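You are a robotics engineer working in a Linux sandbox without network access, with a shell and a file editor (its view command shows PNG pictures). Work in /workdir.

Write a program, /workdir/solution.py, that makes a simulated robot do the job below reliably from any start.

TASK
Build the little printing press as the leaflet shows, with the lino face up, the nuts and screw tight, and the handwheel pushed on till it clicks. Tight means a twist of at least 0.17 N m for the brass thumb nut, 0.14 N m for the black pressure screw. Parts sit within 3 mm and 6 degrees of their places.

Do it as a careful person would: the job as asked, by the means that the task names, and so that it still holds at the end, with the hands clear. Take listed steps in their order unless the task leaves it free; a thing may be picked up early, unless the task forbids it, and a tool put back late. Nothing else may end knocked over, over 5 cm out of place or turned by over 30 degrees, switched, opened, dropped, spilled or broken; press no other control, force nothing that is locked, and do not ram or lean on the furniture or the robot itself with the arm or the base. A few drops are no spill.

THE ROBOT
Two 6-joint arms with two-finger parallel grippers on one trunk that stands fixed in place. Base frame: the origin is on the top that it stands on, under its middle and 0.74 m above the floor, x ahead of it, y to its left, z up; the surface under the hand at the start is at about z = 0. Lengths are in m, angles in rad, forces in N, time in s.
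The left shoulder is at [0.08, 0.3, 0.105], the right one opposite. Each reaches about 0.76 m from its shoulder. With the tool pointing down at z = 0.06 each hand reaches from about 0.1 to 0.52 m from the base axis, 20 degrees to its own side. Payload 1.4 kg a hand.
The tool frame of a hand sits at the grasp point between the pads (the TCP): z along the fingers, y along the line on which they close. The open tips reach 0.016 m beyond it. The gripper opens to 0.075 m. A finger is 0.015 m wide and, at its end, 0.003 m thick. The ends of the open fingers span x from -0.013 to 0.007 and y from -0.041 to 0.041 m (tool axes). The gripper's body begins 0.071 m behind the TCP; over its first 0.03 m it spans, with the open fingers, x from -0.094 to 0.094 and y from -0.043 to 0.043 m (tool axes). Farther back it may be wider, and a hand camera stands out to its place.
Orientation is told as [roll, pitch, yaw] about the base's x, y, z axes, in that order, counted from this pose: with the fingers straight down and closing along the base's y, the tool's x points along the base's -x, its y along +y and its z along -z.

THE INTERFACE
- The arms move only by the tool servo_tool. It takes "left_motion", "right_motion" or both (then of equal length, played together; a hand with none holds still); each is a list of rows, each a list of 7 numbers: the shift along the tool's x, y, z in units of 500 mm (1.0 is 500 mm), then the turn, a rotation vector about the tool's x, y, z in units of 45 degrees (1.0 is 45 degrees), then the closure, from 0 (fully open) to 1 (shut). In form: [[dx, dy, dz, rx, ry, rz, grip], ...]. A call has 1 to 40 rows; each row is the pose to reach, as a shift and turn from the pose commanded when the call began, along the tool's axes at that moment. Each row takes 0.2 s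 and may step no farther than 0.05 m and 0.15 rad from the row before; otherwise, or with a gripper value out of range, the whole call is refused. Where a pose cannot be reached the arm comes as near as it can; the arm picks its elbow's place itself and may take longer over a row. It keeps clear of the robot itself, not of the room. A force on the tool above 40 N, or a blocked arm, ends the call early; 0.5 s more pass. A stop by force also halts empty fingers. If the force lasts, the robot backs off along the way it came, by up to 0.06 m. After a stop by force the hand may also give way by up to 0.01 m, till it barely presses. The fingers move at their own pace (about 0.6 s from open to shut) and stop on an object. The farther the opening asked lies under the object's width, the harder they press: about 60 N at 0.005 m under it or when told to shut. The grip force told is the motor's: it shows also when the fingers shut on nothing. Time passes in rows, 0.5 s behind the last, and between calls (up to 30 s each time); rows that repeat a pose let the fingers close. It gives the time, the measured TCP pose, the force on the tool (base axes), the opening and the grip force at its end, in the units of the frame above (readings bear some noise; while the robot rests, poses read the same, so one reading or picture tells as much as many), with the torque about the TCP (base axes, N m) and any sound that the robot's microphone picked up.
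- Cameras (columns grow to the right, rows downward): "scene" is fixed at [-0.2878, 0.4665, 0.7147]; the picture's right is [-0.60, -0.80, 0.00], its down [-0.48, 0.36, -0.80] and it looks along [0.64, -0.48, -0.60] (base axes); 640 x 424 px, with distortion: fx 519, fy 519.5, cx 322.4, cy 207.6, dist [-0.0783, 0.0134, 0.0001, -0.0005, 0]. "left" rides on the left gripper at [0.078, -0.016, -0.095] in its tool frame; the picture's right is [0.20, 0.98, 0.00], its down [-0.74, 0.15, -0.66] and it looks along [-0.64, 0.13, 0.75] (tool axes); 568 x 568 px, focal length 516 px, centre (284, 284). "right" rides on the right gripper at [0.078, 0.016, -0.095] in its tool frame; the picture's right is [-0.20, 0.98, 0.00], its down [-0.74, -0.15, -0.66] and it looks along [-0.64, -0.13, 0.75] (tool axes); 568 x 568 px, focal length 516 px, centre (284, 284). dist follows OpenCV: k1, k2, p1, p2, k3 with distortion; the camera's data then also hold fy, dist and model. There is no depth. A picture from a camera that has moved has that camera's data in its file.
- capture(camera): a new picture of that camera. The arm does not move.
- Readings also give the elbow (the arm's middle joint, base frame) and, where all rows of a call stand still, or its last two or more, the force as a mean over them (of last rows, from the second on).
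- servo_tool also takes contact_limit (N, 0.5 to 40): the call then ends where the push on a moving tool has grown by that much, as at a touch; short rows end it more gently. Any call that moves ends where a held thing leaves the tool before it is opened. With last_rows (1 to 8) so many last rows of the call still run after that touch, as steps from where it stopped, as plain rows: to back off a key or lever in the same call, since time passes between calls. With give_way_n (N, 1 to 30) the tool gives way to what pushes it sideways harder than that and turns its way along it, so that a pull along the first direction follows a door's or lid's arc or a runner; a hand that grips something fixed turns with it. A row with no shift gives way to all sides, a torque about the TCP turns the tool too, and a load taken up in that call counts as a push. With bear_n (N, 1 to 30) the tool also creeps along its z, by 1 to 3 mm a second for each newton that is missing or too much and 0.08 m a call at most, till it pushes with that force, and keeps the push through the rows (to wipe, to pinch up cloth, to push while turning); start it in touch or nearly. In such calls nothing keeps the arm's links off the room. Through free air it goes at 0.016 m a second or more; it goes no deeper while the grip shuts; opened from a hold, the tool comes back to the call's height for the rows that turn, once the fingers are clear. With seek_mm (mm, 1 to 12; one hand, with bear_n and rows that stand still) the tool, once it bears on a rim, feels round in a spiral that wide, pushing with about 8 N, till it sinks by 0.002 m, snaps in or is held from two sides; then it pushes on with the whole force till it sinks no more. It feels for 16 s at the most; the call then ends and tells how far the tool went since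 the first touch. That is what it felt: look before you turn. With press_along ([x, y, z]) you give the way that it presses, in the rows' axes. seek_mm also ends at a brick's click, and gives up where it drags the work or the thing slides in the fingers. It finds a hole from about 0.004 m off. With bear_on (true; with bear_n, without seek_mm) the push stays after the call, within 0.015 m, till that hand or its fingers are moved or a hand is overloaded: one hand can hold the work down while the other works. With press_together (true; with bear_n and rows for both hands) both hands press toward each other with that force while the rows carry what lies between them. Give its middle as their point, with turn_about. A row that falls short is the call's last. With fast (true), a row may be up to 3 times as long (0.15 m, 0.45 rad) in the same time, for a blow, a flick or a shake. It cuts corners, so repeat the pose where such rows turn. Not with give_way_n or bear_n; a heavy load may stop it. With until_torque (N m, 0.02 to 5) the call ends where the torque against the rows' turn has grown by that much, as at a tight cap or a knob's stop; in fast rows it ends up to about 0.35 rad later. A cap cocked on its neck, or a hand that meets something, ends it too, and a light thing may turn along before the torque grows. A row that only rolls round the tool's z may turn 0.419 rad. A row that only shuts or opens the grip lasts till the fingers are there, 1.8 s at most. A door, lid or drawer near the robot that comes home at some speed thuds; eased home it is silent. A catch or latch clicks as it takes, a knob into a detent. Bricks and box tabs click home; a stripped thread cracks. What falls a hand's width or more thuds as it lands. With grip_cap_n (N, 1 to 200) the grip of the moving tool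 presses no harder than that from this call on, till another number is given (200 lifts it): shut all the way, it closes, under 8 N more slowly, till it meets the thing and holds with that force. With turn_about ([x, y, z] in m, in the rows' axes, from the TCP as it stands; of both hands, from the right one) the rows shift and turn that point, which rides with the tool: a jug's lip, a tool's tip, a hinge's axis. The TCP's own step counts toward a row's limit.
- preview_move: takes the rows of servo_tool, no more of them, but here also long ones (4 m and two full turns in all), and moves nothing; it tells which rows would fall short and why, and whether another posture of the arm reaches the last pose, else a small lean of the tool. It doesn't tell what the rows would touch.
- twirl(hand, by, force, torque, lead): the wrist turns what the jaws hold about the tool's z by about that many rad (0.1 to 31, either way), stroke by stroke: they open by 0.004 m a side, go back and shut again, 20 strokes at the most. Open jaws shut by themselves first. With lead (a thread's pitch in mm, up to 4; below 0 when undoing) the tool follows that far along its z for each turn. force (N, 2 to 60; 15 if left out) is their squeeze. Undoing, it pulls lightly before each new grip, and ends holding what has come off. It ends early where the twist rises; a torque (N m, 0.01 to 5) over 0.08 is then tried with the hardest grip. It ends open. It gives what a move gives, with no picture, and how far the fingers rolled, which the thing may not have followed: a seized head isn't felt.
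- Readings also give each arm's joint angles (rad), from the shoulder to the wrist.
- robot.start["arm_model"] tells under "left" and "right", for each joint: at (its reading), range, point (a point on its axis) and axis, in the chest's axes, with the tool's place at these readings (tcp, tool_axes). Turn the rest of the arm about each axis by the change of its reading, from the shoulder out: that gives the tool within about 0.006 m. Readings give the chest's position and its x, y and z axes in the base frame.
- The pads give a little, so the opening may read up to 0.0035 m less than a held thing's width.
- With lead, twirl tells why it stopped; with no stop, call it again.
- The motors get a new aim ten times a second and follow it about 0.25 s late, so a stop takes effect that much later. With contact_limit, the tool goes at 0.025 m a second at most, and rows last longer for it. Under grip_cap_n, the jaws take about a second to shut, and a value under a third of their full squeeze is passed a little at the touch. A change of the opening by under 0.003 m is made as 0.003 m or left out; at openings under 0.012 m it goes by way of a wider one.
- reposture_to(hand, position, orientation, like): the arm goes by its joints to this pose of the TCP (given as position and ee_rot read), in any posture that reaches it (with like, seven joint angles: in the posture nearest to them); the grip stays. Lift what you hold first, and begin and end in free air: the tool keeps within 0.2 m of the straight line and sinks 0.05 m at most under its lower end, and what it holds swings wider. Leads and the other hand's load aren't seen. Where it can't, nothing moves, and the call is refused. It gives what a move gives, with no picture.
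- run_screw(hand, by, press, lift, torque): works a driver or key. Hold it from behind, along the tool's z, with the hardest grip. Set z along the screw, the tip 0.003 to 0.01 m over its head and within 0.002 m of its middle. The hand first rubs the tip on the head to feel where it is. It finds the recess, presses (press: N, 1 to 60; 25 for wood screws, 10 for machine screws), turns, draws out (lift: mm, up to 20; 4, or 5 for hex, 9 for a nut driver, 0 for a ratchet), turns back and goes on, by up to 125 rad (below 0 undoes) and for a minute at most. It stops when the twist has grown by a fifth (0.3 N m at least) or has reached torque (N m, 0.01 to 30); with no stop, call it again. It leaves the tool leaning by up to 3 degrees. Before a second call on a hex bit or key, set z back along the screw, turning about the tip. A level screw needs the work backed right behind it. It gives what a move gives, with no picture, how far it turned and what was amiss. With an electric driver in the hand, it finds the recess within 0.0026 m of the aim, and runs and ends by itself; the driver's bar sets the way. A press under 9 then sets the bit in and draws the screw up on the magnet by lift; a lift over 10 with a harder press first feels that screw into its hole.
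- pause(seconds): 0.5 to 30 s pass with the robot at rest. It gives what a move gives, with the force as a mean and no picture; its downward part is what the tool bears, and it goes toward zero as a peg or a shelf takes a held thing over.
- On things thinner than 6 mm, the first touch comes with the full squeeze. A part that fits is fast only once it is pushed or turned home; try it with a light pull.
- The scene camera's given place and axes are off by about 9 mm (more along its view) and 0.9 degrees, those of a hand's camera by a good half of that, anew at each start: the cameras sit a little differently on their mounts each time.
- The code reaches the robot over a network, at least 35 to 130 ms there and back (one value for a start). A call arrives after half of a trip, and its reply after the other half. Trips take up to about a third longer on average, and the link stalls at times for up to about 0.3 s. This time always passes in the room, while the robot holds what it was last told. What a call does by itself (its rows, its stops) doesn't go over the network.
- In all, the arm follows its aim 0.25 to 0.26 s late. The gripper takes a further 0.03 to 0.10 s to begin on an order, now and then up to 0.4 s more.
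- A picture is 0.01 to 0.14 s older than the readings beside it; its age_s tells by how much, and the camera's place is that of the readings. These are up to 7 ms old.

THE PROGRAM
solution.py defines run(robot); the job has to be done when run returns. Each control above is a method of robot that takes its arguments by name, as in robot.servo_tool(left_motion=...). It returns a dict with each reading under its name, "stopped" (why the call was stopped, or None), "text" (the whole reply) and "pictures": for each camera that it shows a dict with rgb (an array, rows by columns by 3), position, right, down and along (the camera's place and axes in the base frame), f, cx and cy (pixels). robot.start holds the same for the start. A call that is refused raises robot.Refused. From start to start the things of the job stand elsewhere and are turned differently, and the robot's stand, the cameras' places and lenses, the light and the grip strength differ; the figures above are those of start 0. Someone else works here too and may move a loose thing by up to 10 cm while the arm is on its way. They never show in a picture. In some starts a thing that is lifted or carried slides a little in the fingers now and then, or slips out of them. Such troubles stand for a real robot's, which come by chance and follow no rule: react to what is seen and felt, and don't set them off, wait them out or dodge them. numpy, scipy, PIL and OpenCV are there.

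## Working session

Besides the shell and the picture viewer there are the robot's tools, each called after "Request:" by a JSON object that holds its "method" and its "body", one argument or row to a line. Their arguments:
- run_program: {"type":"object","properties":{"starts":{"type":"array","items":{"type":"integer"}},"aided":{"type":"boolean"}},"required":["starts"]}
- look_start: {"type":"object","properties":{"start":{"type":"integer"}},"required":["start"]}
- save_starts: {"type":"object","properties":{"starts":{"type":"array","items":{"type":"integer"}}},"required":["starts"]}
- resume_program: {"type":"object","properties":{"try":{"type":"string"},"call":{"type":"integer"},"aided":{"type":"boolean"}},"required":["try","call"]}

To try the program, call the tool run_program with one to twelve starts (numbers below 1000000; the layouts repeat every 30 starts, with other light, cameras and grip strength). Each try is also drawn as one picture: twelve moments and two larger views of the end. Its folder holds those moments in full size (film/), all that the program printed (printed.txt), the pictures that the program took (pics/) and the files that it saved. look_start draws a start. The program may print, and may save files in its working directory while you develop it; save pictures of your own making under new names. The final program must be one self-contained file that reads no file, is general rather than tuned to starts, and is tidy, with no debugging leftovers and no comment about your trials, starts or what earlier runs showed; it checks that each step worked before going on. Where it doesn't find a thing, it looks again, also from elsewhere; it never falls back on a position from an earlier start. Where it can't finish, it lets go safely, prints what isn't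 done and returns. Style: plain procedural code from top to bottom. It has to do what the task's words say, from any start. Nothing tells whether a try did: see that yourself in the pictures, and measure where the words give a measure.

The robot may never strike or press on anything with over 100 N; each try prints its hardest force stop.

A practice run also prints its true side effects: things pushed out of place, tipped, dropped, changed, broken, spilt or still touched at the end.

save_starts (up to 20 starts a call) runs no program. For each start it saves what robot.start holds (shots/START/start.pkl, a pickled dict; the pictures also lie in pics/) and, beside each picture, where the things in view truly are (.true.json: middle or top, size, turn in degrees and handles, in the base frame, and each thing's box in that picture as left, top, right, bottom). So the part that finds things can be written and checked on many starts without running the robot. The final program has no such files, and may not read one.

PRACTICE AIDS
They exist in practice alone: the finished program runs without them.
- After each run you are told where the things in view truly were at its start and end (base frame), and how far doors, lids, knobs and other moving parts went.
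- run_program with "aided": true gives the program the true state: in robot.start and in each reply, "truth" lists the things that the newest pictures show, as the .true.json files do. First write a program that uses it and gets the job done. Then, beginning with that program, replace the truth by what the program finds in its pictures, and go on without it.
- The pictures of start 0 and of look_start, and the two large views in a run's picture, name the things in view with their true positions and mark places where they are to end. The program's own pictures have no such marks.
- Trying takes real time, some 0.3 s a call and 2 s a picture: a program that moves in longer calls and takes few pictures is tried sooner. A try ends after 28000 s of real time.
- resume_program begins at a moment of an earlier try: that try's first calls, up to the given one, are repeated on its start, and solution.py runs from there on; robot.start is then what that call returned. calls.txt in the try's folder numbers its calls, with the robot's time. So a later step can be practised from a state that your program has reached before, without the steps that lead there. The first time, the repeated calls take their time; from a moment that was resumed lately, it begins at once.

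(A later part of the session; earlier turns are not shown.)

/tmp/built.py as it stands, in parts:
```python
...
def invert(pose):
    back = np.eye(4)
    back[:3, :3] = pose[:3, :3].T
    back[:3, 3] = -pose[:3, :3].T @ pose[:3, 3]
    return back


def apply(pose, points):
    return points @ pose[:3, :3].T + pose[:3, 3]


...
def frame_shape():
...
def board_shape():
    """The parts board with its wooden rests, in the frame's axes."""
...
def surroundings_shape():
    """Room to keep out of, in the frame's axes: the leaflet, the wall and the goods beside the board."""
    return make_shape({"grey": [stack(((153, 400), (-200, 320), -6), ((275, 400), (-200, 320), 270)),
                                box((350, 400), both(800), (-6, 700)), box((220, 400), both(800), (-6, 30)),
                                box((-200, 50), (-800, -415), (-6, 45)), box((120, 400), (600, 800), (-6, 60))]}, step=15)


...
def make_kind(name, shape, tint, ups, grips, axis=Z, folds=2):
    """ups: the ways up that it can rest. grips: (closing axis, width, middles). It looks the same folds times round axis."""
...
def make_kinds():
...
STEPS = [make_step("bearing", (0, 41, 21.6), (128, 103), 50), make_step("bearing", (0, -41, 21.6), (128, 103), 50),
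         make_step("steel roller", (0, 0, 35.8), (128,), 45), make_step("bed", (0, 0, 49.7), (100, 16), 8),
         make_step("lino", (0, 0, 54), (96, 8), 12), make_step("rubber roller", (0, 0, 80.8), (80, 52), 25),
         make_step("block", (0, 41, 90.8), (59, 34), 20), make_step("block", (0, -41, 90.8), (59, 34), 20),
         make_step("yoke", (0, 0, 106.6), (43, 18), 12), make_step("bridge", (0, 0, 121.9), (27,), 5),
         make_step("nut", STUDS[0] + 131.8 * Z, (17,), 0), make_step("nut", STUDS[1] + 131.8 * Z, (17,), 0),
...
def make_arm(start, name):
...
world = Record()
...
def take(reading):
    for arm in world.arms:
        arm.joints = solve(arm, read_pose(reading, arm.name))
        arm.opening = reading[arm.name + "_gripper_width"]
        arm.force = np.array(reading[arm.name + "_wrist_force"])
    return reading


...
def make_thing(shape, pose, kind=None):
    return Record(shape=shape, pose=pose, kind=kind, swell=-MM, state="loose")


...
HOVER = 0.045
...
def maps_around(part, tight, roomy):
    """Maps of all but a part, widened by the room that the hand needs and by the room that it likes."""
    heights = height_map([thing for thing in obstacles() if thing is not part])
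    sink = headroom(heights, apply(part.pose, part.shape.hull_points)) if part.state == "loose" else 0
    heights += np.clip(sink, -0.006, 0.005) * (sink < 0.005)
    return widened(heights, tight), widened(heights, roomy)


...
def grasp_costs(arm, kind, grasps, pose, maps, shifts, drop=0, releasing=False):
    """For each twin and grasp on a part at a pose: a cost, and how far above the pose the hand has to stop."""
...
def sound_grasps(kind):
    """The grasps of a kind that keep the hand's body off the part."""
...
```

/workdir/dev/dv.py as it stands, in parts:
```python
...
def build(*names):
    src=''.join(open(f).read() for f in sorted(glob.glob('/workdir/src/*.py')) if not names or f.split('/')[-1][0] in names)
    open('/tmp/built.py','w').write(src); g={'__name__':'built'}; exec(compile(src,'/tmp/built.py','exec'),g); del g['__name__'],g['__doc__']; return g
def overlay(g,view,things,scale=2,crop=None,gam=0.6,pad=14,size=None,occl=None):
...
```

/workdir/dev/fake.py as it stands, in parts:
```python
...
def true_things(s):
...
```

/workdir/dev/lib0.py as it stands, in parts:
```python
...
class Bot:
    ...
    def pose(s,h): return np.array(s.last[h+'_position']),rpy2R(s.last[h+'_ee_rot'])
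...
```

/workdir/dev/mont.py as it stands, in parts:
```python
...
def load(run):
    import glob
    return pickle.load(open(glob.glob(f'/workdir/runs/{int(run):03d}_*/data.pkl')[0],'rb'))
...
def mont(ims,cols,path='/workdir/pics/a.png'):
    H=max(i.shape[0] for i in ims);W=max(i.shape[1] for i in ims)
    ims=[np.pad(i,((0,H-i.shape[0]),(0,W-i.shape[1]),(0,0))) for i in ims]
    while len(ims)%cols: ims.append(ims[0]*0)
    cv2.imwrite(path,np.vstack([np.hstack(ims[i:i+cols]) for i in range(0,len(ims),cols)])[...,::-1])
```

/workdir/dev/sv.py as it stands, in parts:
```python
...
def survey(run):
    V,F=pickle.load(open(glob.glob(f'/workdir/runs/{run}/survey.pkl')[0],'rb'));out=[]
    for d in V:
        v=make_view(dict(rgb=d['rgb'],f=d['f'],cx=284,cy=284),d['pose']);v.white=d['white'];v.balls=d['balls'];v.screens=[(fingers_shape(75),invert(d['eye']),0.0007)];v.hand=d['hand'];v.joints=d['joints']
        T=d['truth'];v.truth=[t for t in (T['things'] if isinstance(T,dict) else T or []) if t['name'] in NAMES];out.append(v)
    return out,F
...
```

```bash
cd /workdir; cat dev/fake.py dev/dv.py dev/rec.py; ls runs; ls pics | head -80
```

```text
# kinematic stand-in for the simulator, with a plain renderer
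from dv import *
from lay import layout
NAMES={'bronze fork bearing':'bearing','black pressure block':'block','steel roller':'steel roller','black rubber roller':'rubber roller','press bed':'bed','lino block':'lino','steel yoke':'yoke','green bridge plate':'bridge','brass thumb nut':'nut','black pressure screw':'screw','red handwheel':'handwheel'}
G=build('a','b','c','d');globals().update(G)
KINDS=make_kinds();KINDS['frame']=make_kind('frame',frame_shape(),'green',[Z],[]);BOARD=board_shape()
def truth_pose(t):
    k=KINDS[NAMES[t['name']]];y=np.radians(t['yaw']);R=rigid(Z*(y+PI/2));n=k.name
    if n in('steel roller','rubber roller','handwheel'): R=np.eye(4)
    elif t['tilt']>3: R=R@rigid(X*np.radians(t['tilt']))
    if n=='bearing' and t['tilt']>60 and t['centre'][2]>0.0175-0.006*(t['centre'][0]<0.16): R=rigid(Z*y)@rigid(Y*PI/2)
    P=moved(t['centre'])@R@moved(-k.shape.centre)
    return k,P
def true_things(s):
    F,T=layout(s);F=moved([F[0],F[1],0.006]);P=[]
    for t in T:
        if t['name'] in NAMES:
            k,pose=truth_pose(t)
            if not any(p.kind is k and length(p.pose[:3,3]-pose[:3,3])<0.005 for p in P): P.append(Record(kind=k,shape=k.shape,pose=pose))
    for n,at in dict(block=(.12,.07,0),lino=(-.2,.15,-.006),screw=(.1,.25,0),bearing=(-.2,.08,-.006),bridge=(.085,-.1,0),nut=(.05,-.34,0)).items():
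        k=KINDS[n]
        if sum(p.kind is k for p in P)<1+(n in('block','bearing','nut')): P.append(Record(kind=k,shape=k.shape,pose=F@moved(at)@resting(k.shape,k.ups[0])))
    k=KINDS['rubber roller']
    if not any(p.kind is k for p in P): P.append(Record(kind=k,shape=k.shape,pose=F@moved((-.03,-.195,.02))))
    return F,P
COL=dict(green=(20,70,45),steel=(150,145,135),bronze=(130,80,35),brass=(170,140,50),black=(18,18,20),red=(150,25,20),wood=(190,155,105),print=(150,140,125),grey=(105,105,102))
def render(cam,things,f=516.4):
    uv=np.stack(np.meshgrid(np.arange(568.),np.arange(568.)),-1);D=np.dstack([(uv-283.5)/f,np.ones((568,568))]).astype(np.float32)
    W=D@cam[:3,:3].T;zb=np.where(W[...,2]<-1e-3,-cam[2,3]/np.minimum(W[...,2],-1e-3),9);im=np.zeros((568,568,3))+(175,140,95)
    for t in things:
        rel=invert(cam)@t.pose;back=invert(rel);ends=list(t.shape.first)+[None]
        for i,sol in enumerate(t.shape.solids):
            p=apply(rel,sol)
            if p[:,2].max()<0.01: continue
            u=p[:,:2]/np.maximum(p[:,2:],0.005)*f+283.5;a=np.floor(u.min(0)).clip(0,568).astype(int);b=np.ceil(u.max(0)+1).clip(0,568).astype(int)
            if (b<=a).any(): continue
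            sl=np.s_[a[1]:b[1],a[0]:b[0]];pl=t.shape.planes[ends[i]:ends[i+1]].astype(np.float32);n=pl[:,:3]@back[:3,:3].astype(np.float32)
            s=D[sl]@n.T;s[np.abs(s)<1e-9]=1e-9;m=-(pl[:,:3]@back[:3,3]+pl[:,3]).astype(np.float32)/s;e=np.where(s<0,m,0);k=e.argmax(2);e=e.max(2);hit=(e<np.where(s>0,m,9).min(2))&(e<zb[sl])&(e>0.005)
            tint=t.shape.tint[np.abs((t.shape.skin[:,:3]@pl[:,:3].T+pl[:,3]).max(1)).argmin()]
            sh=0.7+0.42*(pl[:,:3]@t.pose[:3,:3].T)@unit(np.array([-.5,.35,.8]));zb[sl][hit]=e[hit];im[sl][hit]=sh[k[hit],None]*COL[tint]
    return (cv2.GaussianBlur(im,(0,0),0.8)+np.random.normal(0,1.5,im.shape)).clip(0,255).astype(np.uint8)
class Fake:
    fake=True
    class Refused(Exception): pass
    def __init__(s,n,blind=False):
        rng=s.rng=np.random.default_rng(n);st=pickle.load(open(f'/workdir/shots/{n%30}/start.pkl','rb'));s.A={};s.blind=blind;s.rows=0;s.pics=0;s.warned=set()
        F,s.parts=true_things(n);s.fix=[Record(shape=KINDS['frame'].shape,pose=F,kind=KINDS['frame']),Record(shape=BOARD,pose=F,kind=Record(name='board'))];s.F=F;s.seats=[]
        for h in('left','right'):
            a=s.A[h]=make_arm(st,h);a.joints=solve(a,read_pose(st,h));a.cmd=links(a,a.joints+rng.normal(0,.003,6))[-1];a.opening=0.075
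            a.errors=rng.normal(size=18)*([.03]*6+[.03]*6+[.003,.003,.005]+[.004]*3);a.eye=a.lens@untwist(a.errors[12:]);a.force=np.zeros(3)
        s.start={**st,**s.read(),'pictures':{h:s.capture(h)['pictures'][h] for h in s.A}}
    def read(s,text='',stopped=None):
        r=dict(text=text,stopped=stopped)
        for h,a in s.A.items():
            P=links(a,a.joints)[-1];L=P@TOOL_DOWN
            r.update({h+'_position':P[:3,3].round(4),h+'_ee_rot':np.round([np.arctan2(L[2,1],L[2,2]),-np.arcsin(L[2,0]),np.arctan2(L[1,0],L[0,0])],3),h+'_gripper_width':a.opening,h+'_wrist_force':a.force,h+'_wrist_torque':np.zeros(3),h+'_grasp_force':0})
        return r
    def capture(s,camera):
        a=s.A[camera];s.pics+=1;C=links(a,a.joints)[-1]@a.lens
        hands=[Record(shape=fingers_shape(round(b.opening*1000)) if b is a else hand_shape(b.side,5*round(b.opening*200)),pose=tool_at(b,b.joints)) for b in s.A.values()]
        s.last=render(camera_at(a,a.joints),s.fix+s.parts+hands)
        return dict(pictures={camera:dict(rgb=s.last,position=C[:3,3],right=C[:3,0],down=C[:3,1],along=C[:3,2],f=516.4,cx=284.,cy=284.)})
    def pause(s,seconds): return s.read()
    def watch(s,a):
        T=tool_at(a,a.joints)
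        for t in s.fix+s.parts:
            if t is a.held: continue
            for nm,sh,P in [('hand',hand_shape(a.side,5*int(np.ceil(a.opening*200))),T)]+([(a.held.kind.name,a.held.shape,a.held.pose)] if a.held else []):
                g=gap(t.shape,t.pose,sh,P,0.001)
                if g<-0.002 and (nm,t.kind.name) not in s.warned: s.warned.add((nm,t.kind.name));print('  !! %s %s hits %s by %.1f'%(a.name,nm,t.kind.name,-g*1000))
    def fingers(s,a,want):
        T=tool_at(a,a.joints)
        if a.held and want>a.opening+0.001:
            p,a.held=a.held,None;a.opening=want
            for kind,seat in s.seats:
                if kind==p.kind.name:
                    for tw in p.kind.twins:
                        d=invert(s.F@seat)@p.pose@tw;e=apply(d,p.shape.centre)-p.shape.centre;ax=Y if kind=='handwheel' else Z
                        if length(np.cross(e,ax))<0.003 and abs(e@ax)<0.06 and length(twist(d)[3:])<0.16: p.pose=s.F@seat;return
            up=max([u for v in p.kind.ups for u in(v,-v)],key=lambda u:(p.pose[:3,:3]@u)[2]) if not p.kind.round else min([p.kind.axis,-p.kind.axis,unit(p.pose[2,:3]-p.kind.axis*(p.pose[2,:3]@p.kind.axis))],key=lambda u:-(p.pose[:3,:3]@u)[2])
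            c=apply(p.pose,p.shape.centre);w=p.pose[:3,:3]@up;p.pose=turned_about(c,unit(np.cross(w,Z))*angle_between(w,Z))@p.pose
            l=c-s.F[:3,3];dz=(0.006 if -.17<l[0]<.13 and abs(l[1])<.38 else 0)-apply(p.pose,p.shape.corners)[:,2].min();p.pose=moved(dz*Z)@p.pose;print('  (put %s down, drop %.0f)'%(p.kind.name,-dz*1000));return
        if a.held: return
        if want<a.opening:
            for p in s.parts:
                q=apply(invert(T)@p.pose,np.vstack([p.shape.hull_points,p.shape.skin[:,:3]]));q=q[(q[:,0]<0.008)&(q[:,0]>-0.006-0.9*(0.016-q[:,2]))&(q[:,2]<0.016)&(q[:,2]>-0.035)&(abs(q[:,1])<a.opening/2+0.001)]
                if len(q) and np.ptp(q[:,1])>want:
                    a.opening=np.ptp(q[:,1]);a.held=p;p.grasp=moved(-Y*(q[:,1].max()+q[:,1].min())/2)@invert(T)@p.pose;p.pose=T@p.grasp;return
        a.opening=want
    def servo_tool(s,left_motion=None,right_motion=None,**kw):
        a=s.A['left' if left_motion else 'right'];rows=np.array(left_motion or right_motion);assert 0<len(rows)<=40 and np.isfinite(rows).all();s.rows+=len(rows)
        P=[a.cmd]+[a.cmd@untwist(r[:6]*([.5]*3+[PI/4]*3)) for r in rows];text=''
        for u,v in zip(P,P[1:]):
            d=twist(invert(u)@v)
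            if length(d[:3])>0.05 or length(d[3:])>0.15: raise s.Refused('step %s'%d)
        for k,(r,T) in enumerate(zip(rows,P[1:])):
            q=solve(a,T)
            if not ((q>a.limits[:,0]-[0,0,.4,0,.3,0])&(q<a.limits[:,1]+[0,0,0,0,.3,0])).all(): print('  !! out of reach',q);text='out of reach';break
            a.cmd=T;a.joints=q+s.rng.normal(0,0.0006,6)
            if a.held:
                a.held.pose=tool_at(a,a.joints)@a.held.grasp
                for kind,seat in s.seats:
                    ax=-Y if kind=='handwheel' else Z;e=apply(a.held.pose,a.held.shape.centre)-apply(s.F@seat,a.held.shape.centre)
                    if kind==a.held.kind.name and length(np.cross(e,ax))<0.004 and -0.05<e@ax<0:
                        a.joints=solve(a,moved(-ax*(e@ax))@T);a.held.pose=tool_at(a,a.joints)@a.held.grasp
            s.fingers(a,0.075*(1-r[6]))
            if k%2==0: s.watch(a)
        return s.read(text)
if __name__=='__main__':
    import subprocess
    src=''.join(open(f).read() for f in sorted(glob.glob('/workdir/src/*.py')))+''.join('\n\n'+open('/workdir/dev/'+f).read() for f in sys.argv[2:])
    open('/tmp/sol.py','w').write(src)
    for n in sys.argv[1].split(','):
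        g={'__name__':'sol'};exec(compile(src,'/tmp/sol.py','exec'),g);r=Fake(int(n));r.seats=[(t.name,t.seat) for t in g['STEPS']];print('== start',n);g['run'](r);print('rows',r.rows,'pictures',r.pics)
# dev helpers
import sys,pickle,glob,time; sys.path.insert(0,'/workdir/dev')
import numpy as np, cv2
from mont import mont,bright,load
np.set_printoptions(linewidth=200,suppress=True,precision=3)
def build(*names):
    src=''.join(open(f).read() for f in sorted(glob.glob('/workdir/src/*.py')) if not names or f.split('/')[-1][0] in names)
    open('/tmp/built.py','w').write(src); g={'__name__':'built'}; exec(compile(src,'/tmp/built.py','exec'),g); del g['__name__'],g['__doc__']; return g
def overlay(g,view,things,scale=2,crop=None,gam=0.6,pad=14,size=None,occl=None):
    im=(255*(view.rgb/255.)**gam).astype(np.uint8)
    U=[g['edge_pixels'](view,g['invert'](view.pose)@t.pose,g['seen_edges'](view,t,things if occl is None else occl))[1] for t in things]
    if crop is None:
        u=U[0] if len(U[0]) else np.array([[0,0],[568,568]]);c=(u.min(0)+u.max(0))/2;r=min(284,(u.max(0)-u.min(0)).max()/2+pad);c=c.clip(r,568-r)
        crop=[int(c[0]-r),int(c[1]-r),int(c[0]+r),int(c[1]+r)]
    if size: scale=size/(crop[2]-crop[0])
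    im=cv2.resize(im[crop[1]:crop[3],crop[0]:crop[2]],None,fx=scale,fy=scale,interpolation=cv2.INTER_CUBIC if scale>1 else cv2.INTER_AREA)
    for k,uv in enumerate(U):
        for u in uv: cv2.circle(im,tuple((((u-crop[:2]+0.5)*scale-0.5)*16).astype(int)),12,[(255,0,255),(0,255,255),(255,255,0),(0,80,255)][k%4],-1,cv2.LINE_AA,4)
    return np.ascontiguousarray(im[::-1,::-1])
from dv import *
def shots(run):
    d=glob.glob(f'/workdir/runs/{run}*')[0];start,log=pickle.load(open(d+'/calls.pkl','rb'));out=[];last=start
    for i,(name,kw,r) in enumerate(log):
        if name=='capture':
            c=kw['camera'];p=dict(r['pictures'][c]);p['rgb']=cv2.imdecode(p['rgb'],1);out.append(dict(n=i+1,hand=c,pic=p,read=last,truth=r.get('truth')))
        elif 'left_position' in r: last=r
    return start,out
def pics(run):
    import json
    out=[]
    for f in sorted(glob.glob(f'/workdir/runs/{run}/pics/*t.png')):
        if '/000_' in f: continue
        p=json.load(open(f[:-3]+'json'));p['rgb']=cv2.imread(f)[...,::-1];out.append(dict(hand=f.split('_')[-1][:-4],pic=p))
    return out
002_start1
004_start2
005_start2
006_start2
007_start6
008_start2
008_start6
009_start1
009_start13
009_start25
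009_start8
010_start3
011_start25
012_start19
013_start2
014_start2
015_start3
016_start20
016_start3
017_start12
017_start17
017_start21
017_start28
018_start12
018_start17
018_start21
018_start28
a.png
b.png
sc0.png
sc1.png
sc2.png
sc3.png
sc4.png
```

```bash
cd /workdir; cat dev/lay.py; python - <<'E'
import json,glob
for f in glob.glob('shots/2/pics/*.true.json')[:1]:
    d=json.load(open(f)); print(json.dumps(d)[:2500])
E
ls runs/018_start12 runs/018_start12/pics | head -30; cat runs/018_start12/calls.txt | head
```

```text
import json,numpy as np,cv2
def layout(s):
    T={}
    for c in ['scene','left','right']:
        for t in json.load(open(f'/workdir/shots/{s%30}/pics/000_{c}.true.json'))['things']:
            T[(t['name'],tuple(t['centre']))]=t
    N={t['name']:t for t in T.values()}
    F=np.array(N['steel yoke']['centre'])-[0.02,0.165,0]
    return F,list(T.values())
if __name__=='__main__':
    ims=[]
    for s in range(30):
        F,T=layout(s)
        im=np.full((230,470,3),255,np.uint8)
        px=lambda p:(int(235-p[1]*400),int(222-p[0]*400))
        def rect(c,sx,sy,yaw,col,th=1):
            a=np.radians(yaw);R=np.array([[np.cos(a),-np.sin(a)],[np.sin(a),np.cos(a)]])
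            P=[px(np.array(c[:2])+R@[i*sx/2,j*sy/2]) for i,j in((1,1),(1,-1),(-1,-1),(-1,1))]
            cv2.fillPoly(im,[np.array(P)],col) if th<0 else cv2.polylines(im,[np.array(P)],True,col,1)
        rect(F-[0.02,0,0],0.3,0.76,0,(200,200,200));rect(F,0.17,0.112,0,(0,100,0))
        for y in(0.3,-0.3): cv2.circle(im,px((0.06,y)),16,(0,0,0),1)
        cv2.circle(im,px((0.04,0)),16,(0,0,0),1)
        col={'bronze':(230,130,0),'black':(0,0,0),'lino':(150,0,150),'green':(0,150,0),'brass':(200,200,0),'red':(255,0,0),'steel':(130,130,130)}
        for t in T:
            n=t['name'];k=n.split()[0]
            if n=='press bed':k='steel'
            if k not in col: continue
            sx,sy,sz=t['size']
            if t['tilt']>60: sy=sz
            rect(t['centre'],sx,sy,t['yaw']+(90 if 'roller' in n and 0 else 0),(0,0,255) if 'screw' in n else col[k],-1)
            if t['tilt'] not in(0,90) or (t['tilt']==90 and k in('bronze','brass')): cv2.putText(im,str(t['tilt']),tuple(np.array(px(t['centre']))+[8,0]),0,0.4,(255,0,0))
            if k in('bronze','lino'):
                r=np.hypot(t['centre'][0]-0.06,t['centre'][1]-0.3)
                if r<0.13 or np.hypot(t['centre'][0]-0.04,t['centre'][1])<0.14: print(s,n,t['centre'],'r %.3f'%r,t['tilt'])
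        cv2.putText(im,str(s),(2,20),0,0.7,(0,0,0),2);im[:,-1]=0;im[-1]=0
        ims.append(im)
    from mont import mont
    mont(ims,4)
{"time_s": 0.0, "things": [{"name": "bronze fork bearing", "centre": [0.198, 0.091, 0.018], "size": [0.018, 0.028, 0.036], "yaw": 169.0, "tilt": 0, "foot_top_z": [0.0, 0.036], "box": [322, 242, 334, 251]}, {"name": "black pressure block", "centre": [0.323, 0.212, 0.014], "size": [0.018, 0.028, 0.016], "yaw": -17.0, "tilt": 0, "foot_top_z": [0.006, 0.022], "box": [267, 225, 278, 233]}, {"name": "bronze fork bearing", "centre": [0.255, -0.035, 0.024], "size": [0.018, 0.028, 0.036], "yaw": 109.0, "tilt": 0, "foot_top_z": [0.006, 0.042], "box": [350, 203, 363, 216]}, {"name": "black pressure block", "centre": [0.452, 0.075, 0.014], "size": [0.018, 0.028, 0.016], "yaw": -96.0, "tilt": 0, "foot_top_z": [0.006, 0.022], "box": [289, 166, 298, 177]}, {"name": "steel roller", "centre": [0.26, -0.237, 0.026], "size": [0.028, 0.028, 0.128], "yaw": 149.0, "tilt": 90, "foot_top_z": [0.012, 0.04], "box": [395, 167, 432, 188]}, {"name": "press bed", "centre": [0.39, 0.27, 0.021], "size": [0.058, 0.15, 0.01], "yaw": -90.0, "tilt": 0, "foot_top_z": [0.016, 0.026], "box": [228, 192, 264, 244]}, {"name": "lino block", "centre": [0.199, 0.234, 0.011], "size": [0.044, 0.054, 0.013], "yaw": -56.0, "tilt": 8, "foot_top_z": [0.0, 0.022], "box": [272, 258, 296, 281]}, {"name": "black rubber roller", "centre": [0.35, -0.225, 0.026], "size": [0.028, 0.028, 0.094], "yaw": 170.0, "tilt": 90, "foot_top_z": [0.012, 0.04], "box": [380, 145, 410, 164]}, {"name": "steel yoke", "centre": [0.4, 0.135, 0.021], "size": [0.094, 0.028, 0.01], "yaw": -90.0, "tilt": 0, "foot_top_z": [0.016, 0.026], "box": [269, 184, 299, 204]}, {"name": "green bridge plate", "centre": [0.432,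 -0.269, 0.021], "size": [0.106, 0.052, 0.014], "yaw": 90.0, "tilt": 9, "foot_top_z": [0.006, 0.036], "box": [375, 118, 411, 142]}, {"name": "brass thumb nut", "centre": [0.356, -0.387, 0.013], "size": [0.022, 0.022, 0.014], "yaw": 161.0, "tilt": 0, "foot_top_z": [0.006, 0.02], "box": [433, 130, 441, 136]}, {"name": "brass thumb nut", "centre": [0.525, -0.388, 0.007], "size": [0.022, 0.022, 0.014], "yaw": 13.0, "tilt": 0, "foot_top_z": [0.0, 0.014]}, {"name": "black pressure screw", "centre": [0.466, 0.159, 0.021], "size": [0.03, 0.03, 0.048], "yaw": -169.0, "tilt": 90, "foot_top_z": [0.006, 0.036], "box": [259, 171, 272, 186]}, {"name": "red handwheel", "centre": [0.326, -0.342, 0.034], "size": [0.056, 0.056, 0.014], "yaw": -180.0, "tilt": 90, "foot_top_z": [0.005, 0.063], "box": [424, 135, 438, 153]}, {"name": "press frame", 
runs/018_start12:
calls.pkl
calls.txt
film
film.png
pics
printed.txt
solution.py
survey.pkl

runs/018_start12/pics:
000_left.json
000_left.png
000_right.json
000_right.png
000_scene.json
000_scene.png
004_left.json
004_left.png
010_right.json
010_right.png
015_left.json
015_left.png
018_left.json
018_left.png
020_left.json
020_left.png
023_left.json
023_left.png
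025_left.json
1 3.5 s servo_tool
2 6.5 s servo_tool
3 6.5 s capture
4 11.6 s servo_tool
5 17.0 s servo_tool
6 18.5 s servo_tool
7 18.6 s capture
8 24.8 s servo_tool
9 26.4 s servo_tool
10 29.7 s servo_tool
```

```bash
cd /workdir/dev; export OMP_NUM_THREADS=1 OPENBLAS_NUM_THREADS=1; cat > p10.py <<'E'
from fake import *
G=build();globals().update(G);K=make_kinds();FR=make_kind('frame',frame_shape(),'green',[Z],[]);SUR=surroundings_shape()
s=int(sys.argv[1])
st=pickle.load(open(f'/workdir/shots/{s}/start.pkl','rb'));world.arms=[make_arm(st,h) for h in('left','right')];take(st);F,P=true_things(s)
print(F[:3,3], world.arms[0].limits)
world.frame=make_thing(FR.shape,F,FR);world.fixtures=[world.frame,make_thing(BOARD,F),make_thing(SUR,F)];world.parts=[]
for step in STEPS:
    k=K[step.name]
    if k.name in('lino','nut','screw'):
        gr=sound_grasps(k);far=maps_around(Record(state='held'),2,4)
        for arm in world.arms:
            c,d=grasp_costs(arm,k,gr,F@step.seat,far,[Z*(step.gates[0]+.012),0*Z],1,True)
            ok=np.isfinite(c);print(k.name,arm.name,'reachable',ok.sum(),'of',ok.size,'least stops',np.sort(d[ok])[:10]*1000, 'clear',(ok&(d==0)).sum())
            if k.name!='lino':
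                m=(ok&(d==0))
                for g in np.argsort(-m.sum(0))[:4]: print('   ',gr.poses[g][:3,3]*1000,gr.poses[g][:3,2].round(2),gr.widths[g],''.join('#' if x else '.' if o else ' ' for x,o in zip(m[:,g],ok[:,g])),np.round(c[m[:,g],g],1))
            else:
                for i in np.argsort(np.where(ok,d,9).ravel())[:5]:
                    t,g=np.unravel_index(i,d.shape);T=k.twins[t]@gr.poses[g];print('   ',T[:3,3]*1000,T[:3,2].round(2),T[:3,0].round(2),gr.widths[g],d[t,g]*1000,c[t,g])
    p=make_thing(k.shape,F@step.seat,k);p.state='fitted';world.parts.append(p)
E
python p10.py 2
```

```text
[ 0.38  -0.03   0.006] [[-3.019  2.583]
 [-1.536  2.059]
 [ 0.5    3.054]
 [-1.536  1.536]
 [ 0.4    2.742]
 [-2.059  2.059]]
lino left reachable 298 of 3456 least stops [ 4.048  4.048  4.609  7.048  7.048  7.609  8.058 11.058 14.243 15.214] clear 0
    [-29.799   0.     14.138] [ 0.94 -0.   -0.34] [-0.34  0.   -0.94] 44 4.047861322760582 1.4626923026765402
    [-24.799   0.     14.138] [ 0.94 -0.   -0.34] [-0.34  0.   -0.94] 44 4.047861322760582 2.3173753412757327
    [-29.294   0.     15.634] [ 0.87 -0.   -0.5 ] [-0.5   0.   -0.87] 44 4.608592018485069 2.056522367431878
    [-29.799   0.     11.138] [ 0.94 -0.   -0.34] [-0.34  0.   -0.94] 44 7.0478711277246475 1.7027017823610624
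    [-24.799   0.     11.138] [ 0.94 -0.   -0.34] [-0.34  0.   -0.94] 44 7.0478711277246475 2.5573832195804087
lino right reachable 335 of 3456 least stops [ 4.048  4.048  4.609  7.048  7.048  7.609  8.058 11.058 13.387 13.387] clear 0
    [-29.799   0.     14.138] [ 0.94 -0.   -0.34] [-0.34  0.   -0.94] 44 4.047861322760582 1.3160740657642305
    [-24.799   0.     14.138] [ 0.94 -0.   -0.34] [-0.34  0.   -0.94] 44 4.047861322760582 2.177731087138211
    [-29.294   0.     15.634] [ 0.87 -0.   -0.5 ] [-0.5   0.   -0.87] 44 4.608592018485069 2.0052664174727317
    [-29.799   0.     11.138] [ 0.94 -0.   -0.34] [-0.34  0.   -0.94] 44 7.0478711277246475 1.5561333127853538
    [-24.799   0.     11.138] [ 0.94 -0.   -0.34] [-0.34  0.   -0.94] 44 7.0478711277246475 2.417784625311511
nut left reachable 1115 of 6912 least stops [0. 0. 0. 0. 0. 0. 0. 0. 0. 0.] clear 66
    [ 0.     8.294 14.634] [ 0.   -0.87 -0.5 ] 22 ########               # [0.6 0.5 0.4 0.3 0.4 0.4 0.6 0.8 0.9]
    [ 0.     5.366 18.294] [-0.   -0.5  -0.87] 22 ########               # [0.3 0.2 0.2 0.2 0.2 0.2 0.3 0.6 0.7]
    [ 0.     8.799 13.138] [-0.   -0.94 -0.34] 22 #######                  [0.9 0.5 0.4 0.3 0.4 0.5 0.8]
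    [-0.     9.037 11.578] [ 0.   -0.98 -0.17] 22  ######                  [0.6 0.4 0.3 0.4 0.5 1.2]
nut right reachable 1132 of 6912 least stops [0. 0. 0. 0. 0. 0. 0. 0. 0. 0.] clear 54
    [ 0.     8.294 14.634] [ 0.   -0.87 -0.5 ] 22      #########           [0.9 0.6 0.5 0.4 0.3 0.4 0.4 0.6 0.8]
    [ 0.     5.366 18.294] [-0.   -0.5  -0.87] 22       ########           [0.3 0.2 0.2 0.2 0.2 0.2 0.3 0.8]
    [-0.     2.143 10.362] [ 0.   -0.98 -0.17] 22       #######            [1.3 0.6 0.5 0.4 0.5 0.6 1.2]
    [ 0.     8.799 13.138] [-0.   -0.94 -0.34] 22       #######            [0.8 0.5 0.4 0.3 0.4 0.5 0.7]
nut left reachable 1157 of 6912 least stops [0. 0. 0. 0. 0. 0. 0. 0. 0. 0.] clear 30
    [ 0.     8.294 14.634] [ 0.   -0.87 -0.5 ] 22 ########               # [0.5 0.4 0.4 0.3 0.4 0.5 0.6 0.9 0.8]
    [ 0.     8.799 13.138] [-0.   -0.94 -0.34] 22 #######                  [0.6 0.4 0.3 0.3 0.4 0.5 0.8]
    [-0.     9.037 11.578] [ 0.   -0.98 -0.17] 22 ..#.###                  [1.4 0.5 0.5 1.2]
    [-0.     2.143 10.362] [ 0.   -0.98 -0.17] 22 ..#..##                  [0.5 0.6 1.2]
nut right reachable 1122 of 6912 least stops [0. 0. 0. 0. 0. 0. 0. 0. 0. 0.] clear 62
    [ 0.     8.294 14.634] [ 0.   -0.87 -0.5 ] 22     ##########           [0.9 0.7 0.5 0.4 0.3 0.4 0.4 0.6 0.8 1.4]
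    [ 0.     5.366 18.294] [-0.   -0.5  -0.87] 22     #########            [0.8 0.3 0.2 0.2 0.2 0.2 0.2 0.2 0.4]
    [ 0.     4.018 19.115] [-0.   -0.34 -0.94] 22      #######             [0.6 0.3 0.2 0.1 0.2 0.2 0.4]
    [ 0.     8.799 13.138] [-0.   -0.94 -0.34] 22      #######             [1.  0.5 0.4 0.3 0.3 0.4 0.7]
screw left reachable 256 of 4560 least stops [0. 0. 0. 0. 0. 0. 0. 0. 0. 0.] clear 223
    [ 0.     2.232 40.134] [ 0.   -0.87 -0.5 ] 30 ########               # [0.4 0.3 0.2 0.2 0.2 0.3 0.4 0.7 0.7]
    [ 0.     8.294 43.634] [ 0.   -0.87 -0.5 ] 30 ########               # [0.4 0.3 0.2 0.2 0.2 0.3 0.5 0.7 0.7]
    [ 0.     2.175 40.52 ] [-0.   -0.77 -0.64] 30 ########               # [0.3 0.2 0.2 0.1 0.2 0.2 0.3 0.5 0.4]
    [ 0.     7.537 45.019] [-0.   -0.77 -0.64] 30 ########               # [0.3 0.2 0.2 0.1 0.2 0.2 0.3 0.5 0.5]
screw right reachable 290 of 4560 least stops [0. 0. 0. 0. 0. 0. 0. 0. 0. 0.] clear 258
    [ 0.     2.232 40.134] [ 0.   -0.87 -0.5 ] 30     ##########           [1.3 0.6 0.4 0.3 0.2 0.2 0.3 0.4 0.5 0.8]
    [ 0.     2.232 44.134] [ 0.   -0.87 -0.5 ] 30     ##########           [1.4 0.6 0.4 0.3 0.2 0.2 0.3 0.4 0.5 0.8]
    [ 0.     7.537 45.019] [-0.   -0.77 -0.64] 30      #########           [0.4 0.3 0.2 0.2 0.1 0.2 0.2 0.3 0.6]
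    [ 0.     2.175 40.52 ] [-0.   -0.77 -0.64] 30      #########           [0.4 0.3 0.2 0.2 0.1 0.2 0.2 0.3 0.6]
```

```bash
cd /workdir/dev; export OMP_NUM_THREADS=1 OPENBLAS_NUM_THREADS=1; cat > p11.py <<'E'
from fake import *
G=build();globals().update(G);K=make_kinds();FR=make_kind('frame',frame_shape(),'green',[Z],[]);SUR=surroundings_shape()
s=int(sys.argv[1])
st=pickle.load(open(f'/workdir/shots/{s}/start.pkl','rb'));world.arms=[make_arm(st,h) for h in('left','right')];take(st);F,P=true_things(s)
world.frame=make_thing(FR.shape,F,FR);world.fixtures=[world.frame,make_thing(BOARD,F),make_thing(SUR,F)];world.parts=[make_thing(K[p.kind.name].shape,p.pose,K[p.kind.name]) for p in P]
for step in STEPS:
    k=K[step.name];p=[p for p in world.parts if p.kind is k and p.state=='loose'][0]
    if k.name in('nut','screw'):
        gr=sound_grasps(k);near=maps_around(p,2,9);print(k.name,p.pose.round(3))
        for arm in world.arms:
            c,d=grasp_costs(arm,k,gr,p.pose,near,[HOVER*Z,0*Z],1)
            ok=np.isfinite(c);print(k.name,arm.name,'reachable',ok.sum(),'of',ok.size,'least stops',np.sort(d[ok])[:10]*1000, 'clear',(ok&(d==0)).sum())
    p.state='fitted';p.pose=F@step.seat
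E
python p11.py 2
```

```text
nut [[-0.326  0.946  0.     0.356]
 [-0.946 -0.326  0.    -0.387]
 [ 0.     0.     1.     0.006]
 [ 0.     0.     0.     1.   ]]
nut left reachable 26 of 6912 least stops [71.953 73.168 73.168 74.953 76.168 76.168 79.645 80.773 80.86  82.645] clear 0
nut right reachable 639 of 6912 least stops [11.115 11.156 11.244 12.112 12.284 12.686 13.744 13.992 14.115 14.156] clear 0
nut [[-0.225 -0.974  0.     0.525]
 [ 0.974 -0.225  0.    -0.388]
 [ 0.     0.     1.     0.   ]
 [ 0.     0.     0.     1.   ]]
nut left reachable 0 of 6912 least stops [] clear 0
nut right reachable 450 of 6912 least stops [0.    0.    0.    0.    0.    0.    0.    0.    0.    0.119] clear 9
screw [[ 0.191  0.    -0.982  0.49 ]
 [-0.982  0.    -0.191  0.164]
 [ 0.     1.     0.     0.021]
 [ 0.     0.     0.     1.   ]]
screw left reachable 337 of 4560 least stops [2.511 2.675 2.855 4.063 4.625 5.356 5.462 5.462 5.896 5.896] clear 0
screw right reachable 272 of 4560 least stops [ 8.206 11.118 12.775 14.072 15.078 15.721 16.799 17.837 20.744 20.786] clear 0
```

```bash
cd /workdir/dev; cat mont.py; python - <<'E'
from dv import *
im=load('/workdir/shots/2/pics/000_right.png') if 0 else cv2.imread('/workdir/shots/2/pics/000_right.png')[...,::-1]
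a=cv2.imread('/workdir/shots/2/pics/000_scene.png')[...,::-1][90:232,370:512]
a=cv2.resize(a,(568,568),interpolation=cv2.INTER_CUBIC)
g=lambda x:(255*(x/255.)**0.6).astype(np.uint8)
mont([g(im[::-1,::-1]),g(a)],2)
E
```

```text
import pickle,cv2,numpy as np,sys
def load(run):
    import glob
    return pickle.load(open(glob.glob(f'/workdir/runs/{int(run):03d}_*/data.pkl')[0],'rb'))
def bright(im,g=0.6):
    return (255*(im/255.)**g).astype(np.uint8)
def mont(ims,cols,path='/workdir/pics/a.png'):
    H=max(i.shape[0] for i in ims);W=max(i.shape[1] for i in ims)
    ims=[np.pad(i,((0,H-i.shape[0]),(0,W-i.shape[1]),(0,0))) for i in ims]
    while len(ims)%cols: ims.append(ims[0]*0)
    cv2.imwrite(path,np.vstack([np.hstack(ims[i:i+cols]) for i in range(0,len(ims),cols)])[...,::-1])
```

View /workdir/pics/a.png

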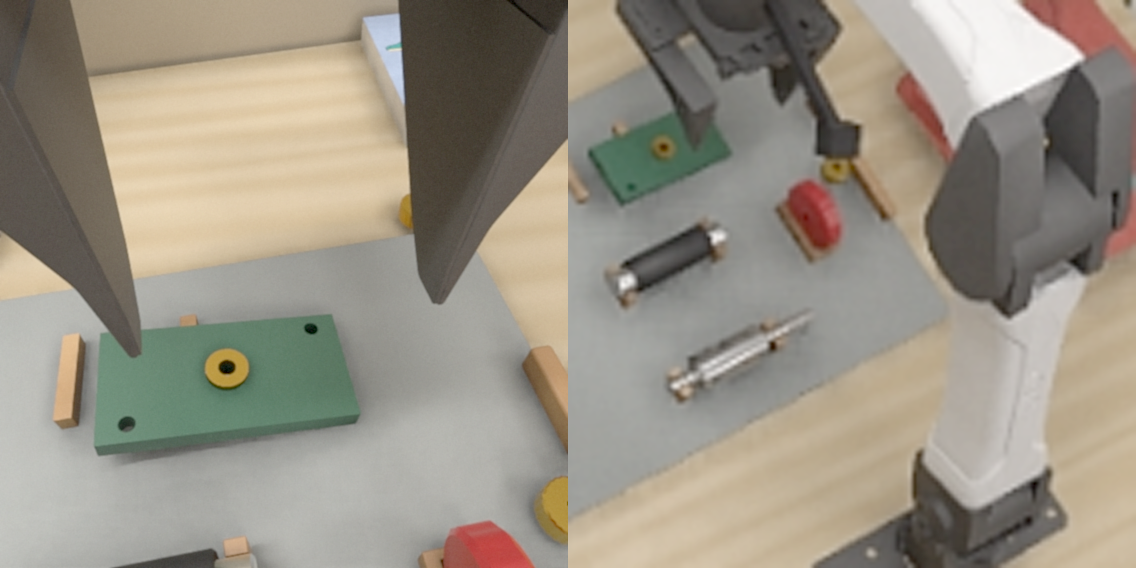

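```bash
cd /workdir/dev; export OMP_NUM_THREADS=1 OPENBLAS_NUM_THREADS=1; cat sv.py; cat > b1.py <<'E'
from dv import *
G=build();globals().update(G)
from sv import survey as sv
B=board_shape()
import glob
out=[]
for run in ['016_start20','018_start12','018_start21']:
    V,F=pickle.load(open(f'/workdir/runs/{run}/survey.pkl','rb'))
    for pt in [(-0.02,-0.37,0.01),(-0.02,0.37,0.01),(0.09,0.165,0.01)]:
        best=None
        for v in V:
            p=apply(invert(v['pose'])@F,np.array(pt));u=p[:2]/p[2]*v['f']+284
            if p[2]>0 and 110<u[0]<460 and 70<u[1]<300 and (best is None or p[2]<best[0]): best=(p[2],v,u)
        if best:
            v=Record(**best[1]);v.rgb=v.rgb.astype(np.float32);v.screens=[];v.balls=np.zeros((0,4));u=best[2].clip(140,428).astype(int)
            out.append(overlay(G,v,[make_thing(B,F)],crop=[u[0]-140,u[1]-140,u[0]+140,u[1]+140],size=380))
mont(out,3)
E
python b1.py
```

```text
from fake import *
G=build();globals().update(G)
def survey(run):
    V,F=pickle.load(open(glob.glob(f'/workdir/runs/{run}/survey.pkl')[0],'rb'));out=[]
    for d in V:
        v=make_view(dict(rgb=d['rgb'],f=d['f'],cx=284,cy=284),d['pose']);v.white=d['white'];v.balls=d['balls'];v.screens=[(fingers_shape(75),invert(d['eye']),0.0007)];v.hand=d['hand'];v.joints=d['joints']
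        T=d['truth'];v.truth=[t for t in (T['things'] if isinstance(T,dict) else T or []) if t['name'] in NAMES];out.append(v)
    return out,F
if __name__=='__main__':
    V,F=survey(sys.argv[1]);print([v.white.astype(int).tolist() for v in V[::3]])
    mont([cv2.resize(v.rgb.astype(np.uint8)[:380],None,fx=.5,fy=.5,interpolation=cv2.INTER_AREA)[::-1,::-1] for v in V[:20]],5)
```

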